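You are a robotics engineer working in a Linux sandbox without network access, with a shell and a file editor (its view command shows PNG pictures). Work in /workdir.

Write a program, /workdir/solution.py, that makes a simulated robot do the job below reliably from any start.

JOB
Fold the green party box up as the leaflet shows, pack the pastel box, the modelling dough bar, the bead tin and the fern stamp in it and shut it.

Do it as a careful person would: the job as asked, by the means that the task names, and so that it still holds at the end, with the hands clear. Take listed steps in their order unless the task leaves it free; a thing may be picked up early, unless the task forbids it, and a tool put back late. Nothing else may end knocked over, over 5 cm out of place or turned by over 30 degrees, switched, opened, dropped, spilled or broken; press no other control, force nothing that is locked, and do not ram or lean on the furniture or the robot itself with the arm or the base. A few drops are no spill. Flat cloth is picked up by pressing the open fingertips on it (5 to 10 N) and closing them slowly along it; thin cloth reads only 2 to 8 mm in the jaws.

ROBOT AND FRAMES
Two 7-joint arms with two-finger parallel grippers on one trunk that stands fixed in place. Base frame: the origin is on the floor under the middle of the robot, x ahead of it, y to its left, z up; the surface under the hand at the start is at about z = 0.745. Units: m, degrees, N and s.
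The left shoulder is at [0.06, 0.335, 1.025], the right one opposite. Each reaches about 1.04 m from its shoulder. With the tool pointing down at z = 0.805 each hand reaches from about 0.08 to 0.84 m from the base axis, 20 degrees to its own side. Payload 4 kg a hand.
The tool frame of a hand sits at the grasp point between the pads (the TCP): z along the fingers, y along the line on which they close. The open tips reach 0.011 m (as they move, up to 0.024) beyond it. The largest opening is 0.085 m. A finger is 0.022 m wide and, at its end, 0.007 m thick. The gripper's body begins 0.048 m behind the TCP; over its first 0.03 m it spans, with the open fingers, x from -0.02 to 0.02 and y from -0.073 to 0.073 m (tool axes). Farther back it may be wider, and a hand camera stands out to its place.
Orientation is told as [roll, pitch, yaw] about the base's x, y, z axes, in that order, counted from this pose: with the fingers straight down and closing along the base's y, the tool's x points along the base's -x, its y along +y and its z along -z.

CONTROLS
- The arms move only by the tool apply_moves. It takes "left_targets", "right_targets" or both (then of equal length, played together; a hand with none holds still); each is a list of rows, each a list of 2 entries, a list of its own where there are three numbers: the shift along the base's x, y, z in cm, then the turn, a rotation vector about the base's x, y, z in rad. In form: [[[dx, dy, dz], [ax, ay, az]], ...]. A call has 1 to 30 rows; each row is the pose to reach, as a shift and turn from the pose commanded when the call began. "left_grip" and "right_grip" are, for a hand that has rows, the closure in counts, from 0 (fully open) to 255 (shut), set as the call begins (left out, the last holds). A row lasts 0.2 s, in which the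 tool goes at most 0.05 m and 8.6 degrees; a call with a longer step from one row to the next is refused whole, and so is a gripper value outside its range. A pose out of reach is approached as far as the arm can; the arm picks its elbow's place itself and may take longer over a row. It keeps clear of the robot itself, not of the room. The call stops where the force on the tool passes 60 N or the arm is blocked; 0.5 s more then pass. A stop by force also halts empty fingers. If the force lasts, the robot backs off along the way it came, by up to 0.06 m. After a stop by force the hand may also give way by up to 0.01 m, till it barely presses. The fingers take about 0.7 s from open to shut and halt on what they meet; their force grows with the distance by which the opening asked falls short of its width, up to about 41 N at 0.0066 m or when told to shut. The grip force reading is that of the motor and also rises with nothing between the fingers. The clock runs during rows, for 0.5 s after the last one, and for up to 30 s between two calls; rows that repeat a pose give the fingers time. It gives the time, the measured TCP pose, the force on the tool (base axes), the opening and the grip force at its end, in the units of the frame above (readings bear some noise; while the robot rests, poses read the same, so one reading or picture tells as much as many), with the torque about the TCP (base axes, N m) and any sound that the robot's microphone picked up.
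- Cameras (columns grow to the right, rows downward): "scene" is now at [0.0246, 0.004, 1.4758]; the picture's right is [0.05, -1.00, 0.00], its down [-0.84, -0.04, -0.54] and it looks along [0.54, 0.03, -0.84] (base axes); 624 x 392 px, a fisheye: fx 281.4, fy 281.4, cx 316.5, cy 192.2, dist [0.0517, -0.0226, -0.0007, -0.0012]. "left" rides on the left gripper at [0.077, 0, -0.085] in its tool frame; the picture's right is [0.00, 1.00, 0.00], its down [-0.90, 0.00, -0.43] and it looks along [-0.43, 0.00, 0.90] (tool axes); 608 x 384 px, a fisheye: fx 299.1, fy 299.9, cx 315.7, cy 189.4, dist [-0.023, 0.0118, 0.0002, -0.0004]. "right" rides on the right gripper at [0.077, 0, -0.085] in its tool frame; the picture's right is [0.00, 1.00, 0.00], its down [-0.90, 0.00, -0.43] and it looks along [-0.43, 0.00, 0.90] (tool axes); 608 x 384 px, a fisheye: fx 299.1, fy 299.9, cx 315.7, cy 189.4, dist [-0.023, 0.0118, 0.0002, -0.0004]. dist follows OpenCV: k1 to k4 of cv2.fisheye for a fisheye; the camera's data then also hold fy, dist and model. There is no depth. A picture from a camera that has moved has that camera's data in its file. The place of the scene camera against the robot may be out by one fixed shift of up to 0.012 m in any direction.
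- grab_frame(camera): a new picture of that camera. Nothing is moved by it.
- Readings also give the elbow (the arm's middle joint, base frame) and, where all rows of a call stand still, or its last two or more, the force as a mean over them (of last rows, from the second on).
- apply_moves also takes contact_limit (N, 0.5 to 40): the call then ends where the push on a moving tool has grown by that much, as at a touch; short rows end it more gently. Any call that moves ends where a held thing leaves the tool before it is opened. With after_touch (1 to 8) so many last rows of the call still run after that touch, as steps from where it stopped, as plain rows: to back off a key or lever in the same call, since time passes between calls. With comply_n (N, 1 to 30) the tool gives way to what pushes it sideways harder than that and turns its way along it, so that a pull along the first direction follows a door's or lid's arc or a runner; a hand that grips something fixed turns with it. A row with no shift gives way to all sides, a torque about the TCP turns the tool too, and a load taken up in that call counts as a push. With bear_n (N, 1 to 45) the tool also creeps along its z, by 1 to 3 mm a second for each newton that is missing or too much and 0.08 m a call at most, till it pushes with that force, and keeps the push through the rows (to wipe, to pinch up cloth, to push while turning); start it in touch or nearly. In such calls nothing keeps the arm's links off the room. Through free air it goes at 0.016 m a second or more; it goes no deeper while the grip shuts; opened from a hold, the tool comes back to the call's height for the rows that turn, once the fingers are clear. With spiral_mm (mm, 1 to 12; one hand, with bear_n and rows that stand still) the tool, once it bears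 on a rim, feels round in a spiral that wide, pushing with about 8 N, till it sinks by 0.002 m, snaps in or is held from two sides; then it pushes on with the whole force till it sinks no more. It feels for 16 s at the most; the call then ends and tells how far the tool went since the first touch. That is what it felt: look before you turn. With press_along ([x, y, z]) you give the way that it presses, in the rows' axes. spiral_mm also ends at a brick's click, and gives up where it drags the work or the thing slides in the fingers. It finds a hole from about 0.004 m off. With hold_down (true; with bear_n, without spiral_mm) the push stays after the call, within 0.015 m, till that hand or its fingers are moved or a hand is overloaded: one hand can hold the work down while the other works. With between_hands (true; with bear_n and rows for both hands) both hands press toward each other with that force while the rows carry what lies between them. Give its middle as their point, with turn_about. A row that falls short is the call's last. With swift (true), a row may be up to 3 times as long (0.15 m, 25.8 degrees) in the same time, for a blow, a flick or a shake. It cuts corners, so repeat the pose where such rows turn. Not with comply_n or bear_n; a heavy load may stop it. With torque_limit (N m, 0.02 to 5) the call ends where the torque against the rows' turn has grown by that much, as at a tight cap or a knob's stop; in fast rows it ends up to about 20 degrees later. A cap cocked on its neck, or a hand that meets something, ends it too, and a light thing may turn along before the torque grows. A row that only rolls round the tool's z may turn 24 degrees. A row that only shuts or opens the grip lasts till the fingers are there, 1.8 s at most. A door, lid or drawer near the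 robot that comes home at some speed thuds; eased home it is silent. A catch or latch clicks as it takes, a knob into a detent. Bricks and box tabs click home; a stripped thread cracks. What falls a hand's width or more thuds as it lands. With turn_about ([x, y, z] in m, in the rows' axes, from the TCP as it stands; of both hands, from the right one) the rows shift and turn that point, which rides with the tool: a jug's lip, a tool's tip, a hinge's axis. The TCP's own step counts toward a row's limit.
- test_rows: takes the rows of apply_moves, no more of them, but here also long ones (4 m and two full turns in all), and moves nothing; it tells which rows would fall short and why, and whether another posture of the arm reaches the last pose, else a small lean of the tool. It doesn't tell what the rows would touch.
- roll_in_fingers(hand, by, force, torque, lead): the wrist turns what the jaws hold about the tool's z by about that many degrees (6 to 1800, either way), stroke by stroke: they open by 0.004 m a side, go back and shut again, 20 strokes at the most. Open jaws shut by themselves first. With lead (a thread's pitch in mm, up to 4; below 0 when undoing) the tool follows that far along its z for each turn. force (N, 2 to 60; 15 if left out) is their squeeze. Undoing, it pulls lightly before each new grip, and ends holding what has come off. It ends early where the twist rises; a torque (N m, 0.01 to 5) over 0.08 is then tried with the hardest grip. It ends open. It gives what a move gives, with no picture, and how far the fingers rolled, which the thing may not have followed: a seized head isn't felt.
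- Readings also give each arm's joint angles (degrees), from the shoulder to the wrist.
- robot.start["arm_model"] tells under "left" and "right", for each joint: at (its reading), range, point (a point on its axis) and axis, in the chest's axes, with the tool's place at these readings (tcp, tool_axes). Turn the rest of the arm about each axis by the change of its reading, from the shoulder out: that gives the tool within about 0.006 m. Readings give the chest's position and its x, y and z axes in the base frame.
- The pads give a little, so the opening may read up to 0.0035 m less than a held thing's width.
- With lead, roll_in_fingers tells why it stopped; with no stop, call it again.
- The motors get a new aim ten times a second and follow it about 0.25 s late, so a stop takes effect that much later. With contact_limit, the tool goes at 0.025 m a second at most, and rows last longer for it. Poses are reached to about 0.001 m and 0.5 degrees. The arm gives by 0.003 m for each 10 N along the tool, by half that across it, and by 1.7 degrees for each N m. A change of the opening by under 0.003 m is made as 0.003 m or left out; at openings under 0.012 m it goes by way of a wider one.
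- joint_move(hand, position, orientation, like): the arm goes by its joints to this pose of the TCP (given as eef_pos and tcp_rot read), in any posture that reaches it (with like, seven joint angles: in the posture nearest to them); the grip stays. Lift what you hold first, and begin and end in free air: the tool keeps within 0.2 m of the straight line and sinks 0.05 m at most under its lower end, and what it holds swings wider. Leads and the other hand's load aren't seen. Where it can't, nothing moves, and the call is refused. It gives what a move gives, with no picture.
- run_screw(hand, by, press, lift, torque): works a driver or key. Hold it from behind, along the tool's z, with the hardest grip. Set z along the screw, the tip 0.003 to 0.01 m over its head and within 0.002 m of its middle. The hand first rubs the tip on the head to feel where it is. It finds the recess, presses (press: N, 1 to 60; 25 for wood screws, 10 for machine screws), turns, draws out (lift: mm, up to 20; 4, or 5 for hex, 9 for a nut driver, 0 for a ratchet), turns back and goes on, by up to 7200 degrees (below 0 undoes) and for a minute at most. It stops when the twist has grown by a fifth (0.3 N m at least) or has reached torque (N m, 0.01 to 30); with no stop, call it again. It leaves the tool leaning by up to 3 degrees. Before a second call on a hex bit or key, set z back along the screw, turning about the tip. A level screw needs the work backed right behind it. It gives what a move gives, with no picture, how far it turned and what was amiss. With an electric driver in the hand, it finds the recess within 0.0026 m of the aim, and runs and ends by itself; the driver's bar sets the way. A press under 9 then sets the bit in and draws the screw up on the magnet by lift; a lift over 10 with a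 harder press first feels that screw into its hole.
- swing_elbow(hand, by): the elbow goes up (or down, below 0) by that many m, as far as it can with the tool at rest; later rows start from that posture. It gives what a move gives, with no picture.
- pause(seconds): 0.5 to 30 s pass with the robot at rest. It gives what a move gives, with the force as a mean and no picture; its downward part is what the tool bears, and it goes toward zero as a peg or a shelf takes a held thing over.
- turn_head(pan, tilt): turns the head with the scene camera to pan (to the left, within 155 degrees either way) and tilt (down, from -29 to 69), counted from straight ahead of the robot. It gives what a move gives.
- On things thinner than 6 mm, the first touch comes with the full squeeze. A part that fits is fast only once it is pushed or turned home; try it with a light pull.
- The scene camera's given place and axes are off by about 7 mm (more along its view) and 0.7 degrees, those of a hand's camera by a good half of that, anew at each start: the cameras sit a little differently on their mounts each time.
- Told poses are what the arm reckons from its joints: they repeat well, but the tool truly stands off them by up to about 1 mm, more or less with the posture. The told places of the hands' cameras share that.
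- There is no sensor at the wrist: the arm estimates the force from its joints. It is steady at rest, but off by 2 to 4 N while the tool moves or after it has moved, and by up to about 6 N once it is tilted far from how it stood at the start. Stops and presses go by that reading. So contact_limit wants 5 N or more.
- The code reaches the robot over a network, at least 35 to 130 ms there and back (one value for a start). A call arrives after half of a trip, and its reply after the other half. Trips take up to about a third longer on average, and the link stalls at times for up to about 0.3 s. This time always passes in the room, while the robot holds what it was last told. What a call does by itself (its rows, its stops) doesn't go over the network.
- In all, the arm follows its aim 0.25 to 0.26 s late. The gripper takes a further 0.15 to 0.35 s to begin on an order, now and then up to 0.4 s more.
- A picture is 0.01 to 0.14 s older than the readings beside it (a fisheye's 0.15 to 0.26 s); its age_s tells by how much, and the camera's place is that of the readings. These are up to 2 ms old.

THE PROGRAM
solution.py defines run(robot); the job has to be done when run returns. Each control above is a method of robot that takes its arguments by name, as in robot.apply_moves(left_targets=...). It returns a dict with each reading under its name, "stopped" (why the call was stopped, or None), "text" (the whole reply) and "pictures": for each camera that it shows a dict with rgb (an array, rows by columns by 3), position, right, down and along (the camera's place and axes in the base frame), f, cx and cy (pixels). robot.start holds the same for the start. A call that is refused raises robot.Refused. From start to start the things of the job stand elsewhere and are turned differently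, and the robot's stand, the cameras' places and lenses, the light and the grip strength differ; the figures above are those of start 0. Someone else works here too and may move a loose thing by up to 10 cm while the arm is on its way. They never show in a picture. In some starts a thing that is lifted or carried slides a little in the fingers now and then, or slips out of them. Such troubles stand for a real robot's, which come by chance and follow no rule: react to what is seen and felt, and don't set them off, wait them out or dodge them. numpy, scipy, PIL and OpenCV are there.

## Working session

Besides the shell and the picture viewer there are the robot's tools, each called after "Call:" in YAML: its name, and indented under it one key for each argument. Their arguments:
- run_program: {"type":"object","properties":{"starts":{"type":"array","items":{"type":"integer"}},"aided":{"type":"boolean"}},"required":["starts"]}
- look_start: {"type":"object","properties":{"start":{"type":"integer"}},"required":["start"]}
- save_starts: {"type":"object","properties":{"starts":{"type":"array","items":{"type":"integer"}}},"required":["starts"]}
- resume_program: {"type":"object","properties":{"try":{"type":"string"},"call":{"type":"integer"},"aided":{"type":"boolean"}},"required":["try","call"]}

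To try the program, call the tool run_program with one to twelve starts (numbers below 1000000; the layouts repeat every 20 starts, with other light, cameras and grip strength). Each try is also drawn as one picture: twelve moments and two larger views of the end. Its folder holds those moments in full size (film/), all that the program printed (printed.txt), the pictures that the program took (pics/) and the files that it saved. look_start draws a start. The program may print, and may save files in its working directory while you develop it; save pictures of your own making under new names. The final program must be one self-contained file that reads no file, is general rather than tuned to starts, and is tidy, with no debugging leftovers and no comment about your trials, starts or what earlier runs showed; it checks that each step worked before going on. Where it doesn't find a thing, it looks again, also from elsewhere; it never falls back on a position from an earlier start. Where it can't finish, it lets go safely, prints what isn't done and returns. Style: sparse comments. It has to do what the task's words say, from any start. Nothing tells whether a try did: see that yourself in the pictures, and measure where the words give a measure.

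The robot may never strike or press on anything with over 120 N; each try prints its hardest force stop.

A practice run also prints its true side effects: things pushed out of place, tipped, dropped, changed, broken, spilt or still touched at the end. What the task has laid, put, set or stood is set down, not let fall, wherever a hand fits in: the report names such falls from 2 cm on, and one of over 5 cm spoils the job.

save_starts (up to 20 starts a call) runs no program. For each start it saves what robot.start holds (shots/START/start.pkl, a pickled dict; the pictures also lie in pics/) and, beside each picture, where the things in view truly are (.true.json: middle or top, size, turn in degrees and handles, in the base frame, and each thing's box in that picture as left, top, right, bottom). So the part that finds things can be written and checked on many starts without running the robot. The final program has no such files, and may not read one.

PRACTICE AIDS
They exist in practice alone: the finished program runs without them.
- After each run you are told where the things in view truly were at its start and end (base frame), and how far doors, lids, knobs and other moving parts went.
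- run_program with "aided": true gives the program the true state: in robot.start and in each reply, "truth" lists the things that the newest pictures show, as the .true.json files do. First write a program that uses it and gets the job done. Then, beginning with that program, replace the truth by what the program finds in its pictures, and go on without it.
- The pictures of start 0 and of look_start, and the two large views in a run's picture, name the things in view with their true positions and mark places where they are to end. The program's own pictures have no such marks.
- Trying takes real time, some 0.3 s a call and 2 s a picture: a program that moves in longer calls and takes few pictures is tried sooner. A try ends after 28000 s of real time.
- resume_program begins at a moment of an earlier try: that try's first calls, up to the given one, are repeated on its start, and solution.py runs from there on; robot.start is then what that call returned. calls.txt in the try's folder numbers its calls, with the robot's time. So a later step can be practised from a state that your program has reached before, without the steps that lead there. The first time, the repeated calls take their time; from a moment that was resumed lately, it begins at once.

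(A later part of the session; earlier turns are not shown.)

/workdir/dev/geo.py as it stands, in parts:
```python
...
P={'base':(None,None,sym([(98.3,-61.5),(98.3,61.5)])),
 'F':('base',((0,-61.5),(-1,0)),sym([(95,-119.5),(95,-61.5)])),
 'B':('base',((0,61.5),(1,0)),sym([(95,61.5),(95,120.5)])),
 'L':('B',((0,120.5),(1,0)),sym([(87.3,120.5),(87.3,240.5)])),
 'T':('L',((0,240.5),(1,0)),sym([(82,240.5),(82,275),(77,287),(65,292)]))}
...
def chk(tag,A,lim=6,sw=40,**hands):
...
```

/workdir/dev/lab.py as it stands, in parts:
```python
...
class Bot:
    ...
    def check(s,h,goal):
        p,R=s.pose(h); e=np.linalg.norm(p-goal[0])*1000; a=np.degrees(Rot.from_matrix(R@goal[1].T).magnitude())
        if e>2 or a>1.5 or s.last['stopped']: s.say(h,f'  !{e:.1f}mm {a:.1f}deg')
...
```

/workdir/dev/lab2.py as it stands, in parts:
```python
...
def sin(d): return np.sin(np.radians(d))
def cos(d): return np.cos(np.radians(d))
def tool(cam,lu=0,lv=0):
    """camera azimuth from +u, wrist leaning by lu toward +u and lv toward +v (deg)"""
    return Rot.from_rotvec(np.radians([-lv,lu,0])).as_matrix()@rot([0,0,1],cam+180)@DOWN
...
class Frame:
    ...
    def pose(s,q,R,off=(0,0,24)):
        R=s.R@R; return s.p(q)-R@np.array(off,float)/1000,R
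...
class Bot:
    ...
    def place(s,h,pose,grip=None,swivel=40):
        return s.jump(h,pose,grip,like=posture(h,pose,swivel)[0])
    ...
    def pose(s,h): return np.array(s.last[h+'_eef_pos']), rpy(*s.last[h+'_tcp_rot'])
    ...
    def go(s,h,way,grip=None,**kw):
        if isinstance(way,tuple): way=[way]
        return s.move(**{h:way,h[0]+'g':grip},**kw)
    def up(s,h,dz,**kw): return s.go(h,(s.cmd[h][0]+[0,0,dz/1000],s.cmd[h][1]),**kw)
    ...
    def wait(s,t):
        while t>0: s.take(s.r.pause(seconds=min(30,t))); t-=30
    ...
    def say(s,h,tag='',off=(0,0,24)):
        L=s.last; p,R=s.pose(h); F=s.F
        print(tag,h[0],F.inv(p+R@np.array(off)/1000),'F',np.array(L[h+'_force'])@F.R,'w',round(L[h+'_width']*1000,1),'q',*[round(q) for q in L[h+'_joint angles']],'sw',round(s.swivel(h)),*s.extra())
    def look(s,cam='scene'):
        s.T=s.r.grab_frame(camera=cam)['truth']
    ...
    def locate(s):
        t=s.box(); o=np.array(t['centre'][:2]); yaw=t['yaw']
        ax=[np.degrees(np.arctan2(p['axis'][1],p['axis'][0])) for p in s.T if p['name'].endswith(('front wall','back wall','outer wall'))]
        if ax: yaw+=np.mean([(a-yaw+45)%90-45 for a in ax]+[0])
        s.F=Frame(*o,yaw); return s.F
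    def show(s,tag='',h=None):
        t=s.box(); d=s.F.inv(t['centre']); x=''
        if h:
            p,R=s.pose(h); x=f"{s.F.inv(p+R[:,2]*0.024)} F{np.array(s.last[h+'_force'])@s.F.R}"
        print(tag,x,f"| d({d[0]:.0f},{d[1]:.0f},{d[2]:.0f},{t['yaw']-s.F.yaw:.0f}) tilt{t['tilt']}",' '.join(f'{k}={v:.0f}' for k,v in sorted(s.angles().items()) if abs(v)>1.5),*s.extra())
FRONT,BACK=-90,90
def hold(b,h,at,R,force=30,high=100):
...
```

```bash
cd /workdir
cat > dev/steps.py <<'E'
S=(-11,0,24)
def tipz(w): return float(np.interp(w,[0,20,42,64,85],[24,23.8,22,17.8,11]))
def counts(w): return int(round(255*(1-w/85)))
def padpose(b,cam,out,w,lean):
    out=np.array(out,float); R=tool(cam,*(out*lean)); off=(0,np.sign(R[:2,1]@out)*w/2,tipz(w))
    return lambda q:b.F.pose(q,R,off),off
def pad_lift(b,h,cam,hinge,out,L,pushes,top,key,w=42,lean=6,more=0):
    hinge,out=np.array(hinge,float),np.array(out,float)
    for push in pushes:
        b.locate(); P,off=padpose(b,cam,out,w,lean)
        at=lambda r,z:P((*(hinge+out*r),z))
        b.go(h,[at(L+8,50),at(L+8,12)],grip=counts(w)); b.go(h,[at(L+8,-0.5),at(L-push,-0.5)],step=3); b.say(h,'push %d'%push,off)
        arc=lambda t:at((L-push-more*min(1,t/12))*cos(t),(L-0.5*push)*sin(t)-0.5)
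        b.go(h,[arc(t) for t in range(2,26,2)],step=8); b.show(24,h); b.say(h,'',off)
        if b.A[key]>12:
            b.go(h,[arc(t) for t in range(28,top+1,4)],step=12); b.show(top,h)
            return arc
        b.go(h,at(L+8,80))
def break_back(b):
    F=b.locate()
    b.place('left',F.pose((-45,88,150),tool(BACK)))
    b.place('right',F.pose((65,-110,120),tool(180)),grip=128)
    hold(b,'left',(-45,88),tool(BACK))
    b.look()
    arc=pad_lift(b,'right',180,(65,61.5),(0,-1),181,(3,5,8),52,'B',more=2)
    b.go('right',[arc(t) for t in range(48,14,-4)],step=15); b.show('down','right')
    p,R=b.cmd['right']; b.go('right',[(p+F.R@[0,-0.015,0],R),(p+F.R@[0,-0.015,0.1],R)],step=15)
    b.up('left',30,step=5); b.up('left',100); b.look(); F=b.locate(); b.show('broken')
def break_front(b):
    F=b.F
    hold(b,'left',(15,5),tool(BACK,0,12),35,high=120); b.look()
    arc=pad_lift(b,'right',180,(65,-61.5),(0,-1),58,(4,7,10,13),52,'F',more=2)
    b.go('right',[arc(t) for t in range(48,10,-6)],step=10)
    p,R=b.cmd['right']; b.go('right',[(p+F.R@[0,-0.02,0],R),(p+F.R@[0,-0.02,0.1],R)],step=15)
    b.up('left',30,step=5); b.up('left',130); b.look(); F=b.locate(); b.show('broken')
def raise_back(b,top=141,w=25):
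    F=b.F; R=tool(BACK); L=230.5
    b.go('left',F.pose((0,250,160),tool(BACK)),grip=255)
    b.go('right',F.pose((10,-100,150),tool(FRONT,0,-20)))
    hold(b,'right',(10,-40),tool(FRONT,0,-32)); F=b.locate(); b.look(); b.show()
    def arc(t,r,lean=0): return F.pose((0,61.5+r*cos(t)+1.5*sin(t),r*sin(t)+1.5),tool(BACK,0,lean),S)
    def edge(t,over,lean=0): return F.pose((0,61.5+(L-1)*cos(t),L*sin(t)),tool(BACK,0,lean),(-11,0,24-over))
    t0=b.A['B']
    b.go('left',[F.pose((0,61.5+L*cos(t0-6)+8,L*sin(t0)+30),tool(BACK,0,-5),S),F.pose((0,61.5+L*cos(t0-6)+8,L*sin(t0)-30),R,S)])
    b.go('left',[edge(t,30-(t-t0)*0.15,max(0,t-45)*0.7) for t in np.arange(t0,88,4)],step=10); b.show(85,'left')
    b.go('left',[arc(88,200,30),arc(88,72,30)],step=15)
    b.go('left',[arc(t,72,max(0,30-(t-88))) for t in np.linspace(93,top,11)],step=5); b.show(top,'left')
    b.wait(w); b.show('held %d'%w,'left')
    b.go('left',[arc(t,72,max(0,120-t)) for t in range(125,90,-10)]+[F.pose((0,125,150),tool(BACK,0,15),S),F.pose((0,160,250),R,S)],step=12); b.show('free')
def raise_front(b,holds=((141,25),)):
    R=tool(FRONT,15,-20); F=b.F
    b.up('right',40,step=8); b.go('right',F.pose((35,-135,120),R,S),grip=255)
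    b.go('left',[F.pose((-45,100,270),tool(BACK)),F.pose((-45,0,270),tool(0)),F.pose((-45,0,220),tool(FRONT))]); b.say('left')
    F=b.locate(); hold(b,'left',(-45,8),tool(FRONT),35); b.look(); F=b.locate()
    arc=lambda t,r,k=1:F.pose((35,-61.5-r*cos(t)-1.5*sin(t),r*sin(t)+1.5),tool(FRONT,15*k,-20*k),S)
    R=tool(FRONT,0,-12)
    b.go('right',[F.pose((35,-130,45),R,S),F.pose((35,-130,6),R,S)],step=20); b.show('off','right')
    b.go('right',[F.pose((35,-114,6),R,S),F.pose((35,-108,12),R,S),F.pose((35,-101,22),R,S),arc(50,46),arc(60,46),arc(75,46),arc(90,46)],step=5); b.show(90,'right')
    for top,w in holds:
        b.go('right',[arc(t,46) for t in np.linspace(100,top,5)],step=5); b.show(top,'right')
        b.wait(w); b.show('held %d'%w,'right')
        b.go('right',[arc(t,46) for t in (120,105,90,70)],step=8); b.show('free')
    b.go('right',F.pose((35,-110,46),R,S),step=8)
E
cat dev/lab2.py dev/steps.py > solution.py; cat >> solution.py <<'E'
def run(robot):
    b=Bot(robot)
    break_back(b)
    break_front(b)
    raise_back(b)
    raise_front(b,((140,3),(140,8),(140,20)))
    b.look(); b.show()
E
```

```text
(no output)
```

Call:
run_program:
  starts: [19,17]
  aided: true

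```text
start 19: the program ran to its end; ended at 234 s after 83 calls; force stops 0; side effects: party box is still touched; picture: runs/021_start19/film.png
truly, at the start (base frame, m): green party box middle [0.453, 0.192, 0.746], turned -84.0 degrees; pastel box middle [0.511, -0.138, 0.762], turned -13.0 degrees; green party box inside top [0.457, 0.193, 0.748], turned -84.0 degrees; modelling dough bar middle [0.599, -0.16, 0.763], turned -20.0 degrees; bead tin middle [0.483, -0.226, 0.762], turned -21.0 degrees; fern stamp middle [0.572, -0.252, 0.763], turned -10.0 degrees; green party box right back ear middle [0.555, 0.08, 0.746], turned to 0.0 degrees (shut 90.0, open 0.0); green party box back wall middle [0.543, 0.202, 0.746], turned to -0.0 degrees (shut 90.0, open 0.0); green party box right outer wall middle [0.467, 0.065, 0.746], turned to 0.0 degrees (shut 90.0, open 0.0); green party box right wall top middle [0.471, 0.032, 0.746], turned to 0.0 degrees (shut 90.0, open 0.0); green party box right lid wing middle [0.645, 0.104, 0.746], turned to 0.0 degrees (shut 90.0, open 0.0); green party box lid middle [0.632, 0.212, 0.746], turned to -0.0 degrees (shut 90.0, open 0.0); green party box right inner wall middle [0.474, 0.0, 0.746], turned to 0.0 degrees (shut 90.0, open 0.0); green party box right front ear middle [0.377, 0.061, 0.746], turned to -0.0 degrees (shut 90.0, open 0.0); green party box front wall middle [0.363, 0.182, 0.746], turned to 0.0 degrees (shut 90.0, open 0.0); green party box left back ear middle [0.528, 0.324, 0.746], turned to 0.0 degrees (shut 90.0, open 0.0)
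truly, at the end (base frame, m): green party box middle [0.458, 0.191, 0.746], turned -82.0 degrees; pastel box middle [0.511, -0.138, 0.762], turned -13.0 degrees; green party box inside top [0.462, 0.192, 0.748], turned -82.0 degrees; modelling dough bar middle [0.599, -0.16, 0.763], turned -20.0 degrees; bead tin middle [0.483, -0.226, 0.762], turned -21.0 degrees; fern stamp middle [0.572, -0.252, 0.763], turned -10.0 degrees; green party box back wall middle [0.524, 0.201, 0.776], turned to 80.3 degrees (shut 90.0, open 0.0); green party box front wall middle [0.393, 0.181, 0.775], turned to 80.9 degrees (shut 90.0, open 0.0); green party box left outer wall middle [0.44, 0.318, 0.747], turned to 0.1 degrees (shut 90.0, open 0.0); green party box left back ear middle [0.506, 0.322, 0.774], turned to -0.8 degrees (shut 90.0, open 0.0); green party box left front ear middle [0.375, 0.302, 0.774], turned to -1.2 degrees (shut 90.0, open 0.0); green party box right front ear middle [0.41, 0.06, 0.774], turned to -1.2 degrees (shut 90.0, open 0.0); green party box left wall top middle [0.435, 0.35, 0.747], turned to -0.0 degrees (shut 90.0, open 0.0); green party box lid middle [0.539, 0.203, 0.864], turned to 0.2 degrees (shut 90.0, open 0.0); green party box left lid wing middle [0.523, 0.311, 0.865], turned to 0.3 degrees (shut 90.0, open 0.0); green party box left inner wall middle [0.43, 0.382, 0.747], turned to -0.0 degrees (shut 90.0, open 0.0)
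truly, parts that move: green party box right back ear turns from 90 (shut) to 0 (open) degrees: 0 at the start, -8.2 to 0 on the way, -0.8 at the end; green party box back wall turns from 90 (shut) to 0 (open) degrees: -0 at the start, -0 to 138.7 on the way, 80.3 at the end; green party box right outer wall turns from 90 (shut) to 0 (open) degrees: 0 at the start, 0 to 1.8 on the way, 0 at the end; green party box right wall top turns from 90 (shut) to 0 (open) degrees: 0 at the start, 0 to 0 on the way, -0 at the end; green party box right lid wing turns from 90 (shut) to 0 (open) degrees: 0 at the start, 0 to 0 on the way, 0 at the end; green party box lid turns from 90 (shut) to 0 (open) degrees: -0 at the start, -11 to 9.8 on the way, 0.2 at the end; green party box right inner wall turns from 90 (shut) to 0 (open) degrees: 0 at the start, 0 to 0 on the way, -0 at the end; green party box right front ear turns from 90 (shut) to 0 (open) degrees: -0 at the start, -3.7 to 0.1 on the way, -1.2 at the end

start 17: the program ran to its end; ended at 214 s after 75 calls; force stops 0; side effects: party box is still touched; picture: runs/021_start17/film.png
truly, at the start (base frame, m): green party box middle [0.392, 0.129, 0.746], turned -85.0 degrees; pastel box middle [0.507, -0.208, 0.762], turned -103.0 degrees; green party box inside top [0.396, 0.13, 0.748], turned -85.0 degrees; modelling dough bar middle [0.485, -0.296, 0.763], turned -110.0 degrees; bead tin middle [0.418, -0.18, 0.762], turned -111.0 degrees; fern stamp middle [0.392, -0.269, 0.763], turned -100.0 degrees; party favours board middle [0.442, -0.234, 0.749], turned -106.0 degrees; green party box back wall middle [0.483, 0.138, 0.746], turned to -0.0 degrees (shut 90.0, open 0.0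); green party box right back ear middle [0.493, 0.016, 0.746], turned to 0.0 degrees (shut 90.0, open 0.0); green party box left back ear middle [0.47, 0.259, 0.746], turned to 0.0 degrees (shut 90.0, open 0.0); green party box lid middle [0.572, 0.146, 0.746], turned to 0.0 degrees (shut 90.0, open 0.0); green party box right outer wall middle [0.404, 0.002, 0.746], turned to 0.0 degrees (shut 90.0, open 0.0); green party box left outer wall middle [0.38, 0.257, 0.746], turned to 0.0 degrees (shut 90.0, open 0.0); green party box front wall middle [0.302, 0.121, 0.746], turned to 0.0 degrees (shut 90.0, open 0.0); green party box right wall top middle [0.407, -0.031, 0.746], turned to 0.0 degrees (shut 90.0, open 0.0); green party box left wall top middle [0.377, 0.289, 0.746], turned to 0.0 degrees (shut 90.0, open 0.0)
truly, at the end (base frame, m): green party box middle [0.393, 0.128, 0.746], turned -84.0 degrees; pastel box middle [0.507, -0.208, 0.762], turned -103.0 degrees; green party box inside top [0.397, 0.129, 0.748], turned -84.0 degrees; modelling dough bar middle [0.485, -0.296, 0.763], turned -110.0 degrees; bead tin middle [0.418, -0.18, 0.762], turned -111.0 degrees; fern stamp middle [0.392, -0.269, 0.763], turned -100.0 degrees; green party box front wall middle [0.303, 0.119, 0.748], turned to 2.9 degrees (shut 90.0, open 0.0); green party box left outer wall middle [0.38, 0.255, 0.747], turned to 0.2 degrees (shut 90.0, open 0.0); green party box back wall middle [0.473, 0.137, 0.769], turned to 50.2 degrees (shut 90.0, open 0.0); green party box left back ear middle [0.46, 0.258, 0.768], turned to 0.1 degrees (shut 90.0, open 0.0); green party box right front ear middle [0.317, -0.003, 0.748], turned to -0.0 degrees (shut 90.0, open 0.0); green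 party box left wall top middle [0.376, 0.288, 0.747], turned to -0.0 degrees (shut 90.0, open 0.0); green party box left front ear middle [0.291, 0.24, 0.748], turned to -0.0 degrees (shut 90.0, open 0.0); green party box lid middle [0.48, 0.137, 0.851], turned to 51.2 degrees (shut 90.0, open 0.0); green party box left lid wing middle [0.469, 0.245, 0.852], turned to 0.2 degrees (shut 90.0, open 0.0); green party box left inner wall middle [0.373, 0.32, 0.747], turned to -0.0 degrees (shut 90.0, open 0.0)
truly, parts that move: green party box back wall turns from 90 (shut) to 0 (open) degrees: -0 at the start, -0 to 89.9 on the way, 50.2 at the end; green party box right back ear turns from 90 (shut) to 0 (open) degrees: 0 at the start, 0 to 0 on the way, 0 at the end; green party box left back ear turns from 90 (shut) to 0 (open) degrees: 0 at the start, 0 to 0.2 on the way, 0.1 at the end; green party box lid turns from 90 (shut) to 0 (open) degrees: 0 at the start, 0 to 91.5 on the way, 51.2 at the end; green party box right outer wall turns from 90 (shut) to 0 (open) degrees: 0 at the start, 0 to 1.3 on the way, 0.1 at the end; green party box left outer wall turns from 90 (shut) to 0 (open) degrees: 0 at the start, 0 to 2.5 on the way, 0.2 at the end; green party box front wall turns from 90 (shut) to 0 (open) degrees: 0 at the start, 0 to 18.1 on the way, 2.9 at the end; green party box right wall top turns from 90 (shut) to 0 (open) degrees: 0 at the start, 0 to 0 on the way, -0 at the end
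```

```bash
cd /workdir; ./L; ./L 2
```

```text
/workdir/runs/021_start19/
hold -10 l [-45.3  87.9   2.3] F [-1.4 -6.  27.3] w 85.5 q -17 55 -45 98 50 49 -57 sw 36
push 3 r [  64.9 -119.7    0.9] F [-0.8 -4.6  4.2] w 42.8 q 34 57 -45 89 54 54 -2 sw 38
24 [ 65.  -78.2  73.1] F[ 0.9  0.3 -0.8] | d(0,1,3,1) tilt1 
 r [ 65.  -99.3  73. ] F [ 0.9  0.3 -0.8] w 42.4 q 31 52 -50 84 49 63 4 sw 39
push 5 r [  64.8 -119.4    0.8] F [ 0.9 -9.   4. ] w 43.3 q 33 57 -46 89 54 55 -2 sw 38
24 [ 65.3 -80.9  72. ] F[ 0.8 -9.1  0.5] | d(1,6,25,1) tilt22 B=22 F=6 lo=2
 r [  65.4 -102.    72. ] F [ 0.8 -9.1  0.5] w 43.3 q 31 53 -50 84 49 64 5 sw 40
52 [ 64.6 -24.7 141.5] F[-0.7 -3.3 -0.4] | d(1,25,50,1) tilt51 B=51 F=6 lo=3
down [ 65.4 -85.1  49.2] F[ 1.3 -0.6  0.7] | d(1,5,22,1) tilt20 B=20 lo=3 ro=2
broken  | d(0,0,20,-0) tilt18 B=18
hold -9 l [15.2  5.   4. ] F [-5.5 -7.4 31.9] w 85.5 q -10 57 -48 96 40 56 -60 sw 39
push 4 r [  64.  -119.5    1.1] F [ 0.4 -5.7  3.4] w 43.3 q 33 57 -46 90 55 54 -1 sw 38
24 [ 64.7 -88.6  23.1] F[-0.9 -0.2 -1.4] | d(1,1,1,1) tilt0 B=4
 r [  64.7 -109.7   22.9] F [-0.9 -0.2 -1.4] w 42.4 q 32 56 -47 88 53 57 1 sw 38
push 7 r [  64.  -118.7    0.9] F [ 1.5 -9.6  3.1] w 43.5 q 33 57 -46 89 54 54 0 sw 38
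24 [ 64.7 -85.   22.9] F[-0.5 -1.7  0.4] | d(0,2,1,0) tilt0 B=3
 r [  64.7 -106.1   22.7] F [-0.5 -1.7  0.4] w 42.4 q 32 56 -46 88 53 57 2 sw 38
push 10 r [  64.1 -118.8    0.9] F [  2.  -15.4   3.1] w 44.0 q 32 58 -46 89 54 55 1 sw 39
24 [ 65.4 -91.6  18.5] F[  2.3 -13.   -2.3] | d(0,3,1,-0) tilt0 B=3 F=18
 r [  65.5 -112.7   18.6] F [  2.3 -13.   -2.3] w 44.0 q 31 56 -47 88 53 57 3 sw 39
52 [ 65.2 -76.5  42.9] F[  4.1 -11.6   2.4] | d(0,3,1,-0) tilt0 B=3 F=46
broken  | d(0,0,1,-0) tilt0 B=9 F=14 L=-2
hold -11 r [  8.  -38.8   7.9] F [ 6.9 -4.7 27.5] w 86.0 q 43 64 -47 90 92 65 58 sw 42
  | d(0,0,1,-0) tilt0 B=9 F=14
85 [  0.2  82.3 208. ] F[ 1.1  1.9 -1.3] | d(-1,0,1,-0) tilt0 B=80 F=14 L=10 T=3
141 [ 0.1 22.5 51.4] F[-0.4  9.1  9.4] | d(-1,0,1,-0) tilt0 B=138 F=14 L=-10 lbe=-6 rbe=-6
held 25 [-0.3 21.5 50.8] F[-1.9  7.6 10.2] | d(-1,0,1,-0) tilt0 B=139 F=14 L=-11 lbe=-8 rbe=-8
free  | d(-1,0,1,-0) tilt0 B=80 F=14
 l [-44.6   0.1 220.6] F [-0.9 -0.5  1.2] w 0.0 q -31 60 -106 97 58 100 100 sw 81
hold -11 l [-44.4   8.7   2. ] F [-3.5 -3.1 31.5] w 85.5 q -30 81 -86 112 83 83 90 sw 81
off [  34.7 -141.9    4.1] F[-0.9 -0.1  1.4] | d(0,0,1,-0) tilt0 B=80 F=15
90 [ 33.7 -77.3  44.8] F[-0.3 -5.6  0.7] | d(0,1,1,-0) tilt0 B=80 F=84
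140 [ 33.2 -40.1  31.2] F[-1.1 -4.5  4.4] | d(0,1,1,-0) tilt0 B=80 F=135
held 3 [ 33.1 -39.7  30.9] F[-1.5 -3.8  4.1] | d(0,1,1,-0) tilt0 B=80 F=135 lfe=-2 rfe=-2
free  | d(0,1,1,-0) tilt0 B=80 F=77
140 [ 34.4 -39.7  30.2] F[ 1.  -5.2  4.9] | d(0,1,1,-0) tilt0 B=80 F=136 lfe=-3 rfe=-3
held 8 [ 34.5 -39.3  30. ] F[ 0.8 -4.7  4.7] | d(0,1,1,-0) tilt0 B=80 F=136 lfe=-4 rfe=-4
free  | d(0,1,1,-0) tilt0 B=80 F=81
140 [ 34.3 -39.6  30.4] F[-0.9 -5.6  3.6] | d(0,1,1,-0) tilt0 B=80 F=136 lfe=-2 rfe=-2
held 20 [ 34.4 -39.2  30.1] F[-1.  -4.9  3.9] | d(0,1,1,-0) tilt0 B=80 F=136 lfe=-3 rfe=-3
free  | d(0,1,1,-0) tilt0 B=80 F=81
  | d(0,1,1,-0) tilt0 B=80 F=81
/workdir/runs/021_start17/
hold -9 l [-45.4  88.8   2.1] F [-1.7 -2.4 26.8] w 85.4 q -9 52 -46 107 54 45 -72 sw 36
push 3 r [  64.6 -119.     0.6] F [ 0.7 -5.5  1. ] w 43.3 q 31 52 -48 107 60 48 -17 sw 36
24 [ 65.7 -81.5  71.4] F[ 1.1 -5.9 -0.6] | d(0,5,24,1) tilt21 B=21 F=6 lo=2
 r [  65.8 -102.6   71.4] F [ 1.1 -5.9 -0.6] w 43.7 q 26 46 -54 102 51 57 -7 sw 38
52 [ 65.4 -26.1 140.7] F[ 0.4 -1.4 -0.1] | d(0,1,4,1) tilt2 B=2
down [ 64.8 -87.   49.5] F[ 0.8 -1.4 -0.3] | d(0,1,4,1) tilt2 B=2
broken  | d(0,0,2,0) tilt0 B=3
hold -9 l [15.3  5.6  4. ] F [-4.2 -5.5 33.1] w 86.2 q -3 56 -50 104 42 52 -72 sw 40
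push 4 r [  65.  -118.7    0.5] F [ 2.2 -7.3  2.6] w 43.7 q 31 52 -48 107 60 48 -16 sw 37
24 [ 65.2 -88.   21.7] F[ 0.6 -0.9 -1.8] | d(0,1,1,0) tilt0 B=3
 r [  65.2 -109.1   21.6] F [ 0.6 -0.9 -1.8] w 42.1 q 29 50 -50 106 58 50 -13 sw 37
push 7 r [  64.4 -118.2    0.2] F [ 2.8 -9.9  3.5] w 44.5 q 30 52 -48 107 60 48 -16 sw 37
24 [ 65.7 -92.1  18.4] F[  3.  -12.4  -2.9] | d(0,1,1,0) tilt0 B=3 F=18
 r [  65.9 -113.2   18.6] F [  3.  -12.4  -2.9] w 44.5 q 29 50 -50 106 57 50 -12 sw 37
52 [ 65.5 -70.5  42. ] F[ 0.8 -1.3 -1. ] | d(0,1,1,0) tilt0 B=3 F=3
broken  | d(0,0,2,-0) tilt0 B=3 F=3
hold -8 r [  9.2 -39.1   7.7] F [ 6.9 -8.6 27.2] w 85.4 q 43 62 -51 106 95 70 42 sw 44
  | d(0,0,1,-0) tilt0 B=3 F=3
85 [ -0.5  74.3 209.6] F[1.  0.6 2.6] | d(-1,0,2,-0) tilt0 B=70 F=3 L=26 T=4
141 [-0.2 30.5 62.9] F[-5.1 15.6 34.2] | d(-1,0,1,-0) tilt0 B=90 F=3 L=88 T=-98
held 25 [-0.1 29.5 63. ] F[-5.3 13.6 35. ] | d(-1,0,1,-0) tilt0 B=90 F=3 L=88 T=-98
free  | d(-1,0,1,-0) tilt0 B=50 F=3 L=51 T=-57
 l [-44.9   0.4 220.2] F [-0.1 -2.1  1.6] w 0.0 q -23 59 -109 103 55 99 85 sw 81
hold -11 l [-45.2   8.4   2.1] F [-3.4 -4.4 32.6] w 85.4 q -20 80 -87 120 83 82 75 sw 81
off [  36.  -141.1    3.2] F[ 1.2 -2.8 -1.8] | d(0,0,1,-0) tilt0 B=50 F=3 L=51
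90 [ 34.9 -73.3  43.6] F[ 0.2 -2.4 -0.3] | d(1,-0,1,-0) tilt0 B=50 F=3 L=51
140 [ 34.3 -37.   26.6] F[ 1.1 -3.5  0.7] | d(1,-0,1,-0) tilt0 B=50 F=3 L=51
held 3 [ 34.5 -37.9  26.5] F[ 1.5 -3.8  0.4] | d(1,-0,1,-0) tilt0 B=50 F=3 L=51
free  | d(1,-0,1,-0) tilt0 B=50 F=3 L=51
140 [ 34.9 -37.9  27.4] F[-0.  -2.2 -1.1] | d(1,-0,1,-0) tilt0 B=50 F=3 L=51
held 8 [ 34.8 -38.   27.6] F[ 0.1 -2.1 -0.9] | d(1,-0,1,-0) tilt0 B=50 F=3 L=51
free  | d(1,-0,1,-0) tilt0 B=50 F=3 L=51
140 [ 34.9 -37.4  26.9] F[ 1.  -1.7  0.1] | d(1,-0,1,-0) tilt0 B=50 F=3 L=51
held 20 [ 34.9 -37.5  27. ] F[ 1.1 -1.7  0.3] | d(1,-0,1,-0) tilt0 B=50 F=3 L=51
free  | d(1,-0,1,-0) tilt0 B=50 F=3 L=51
  | d(1,-0,1,-0) tilt0 B=50 F=3 L=51
```

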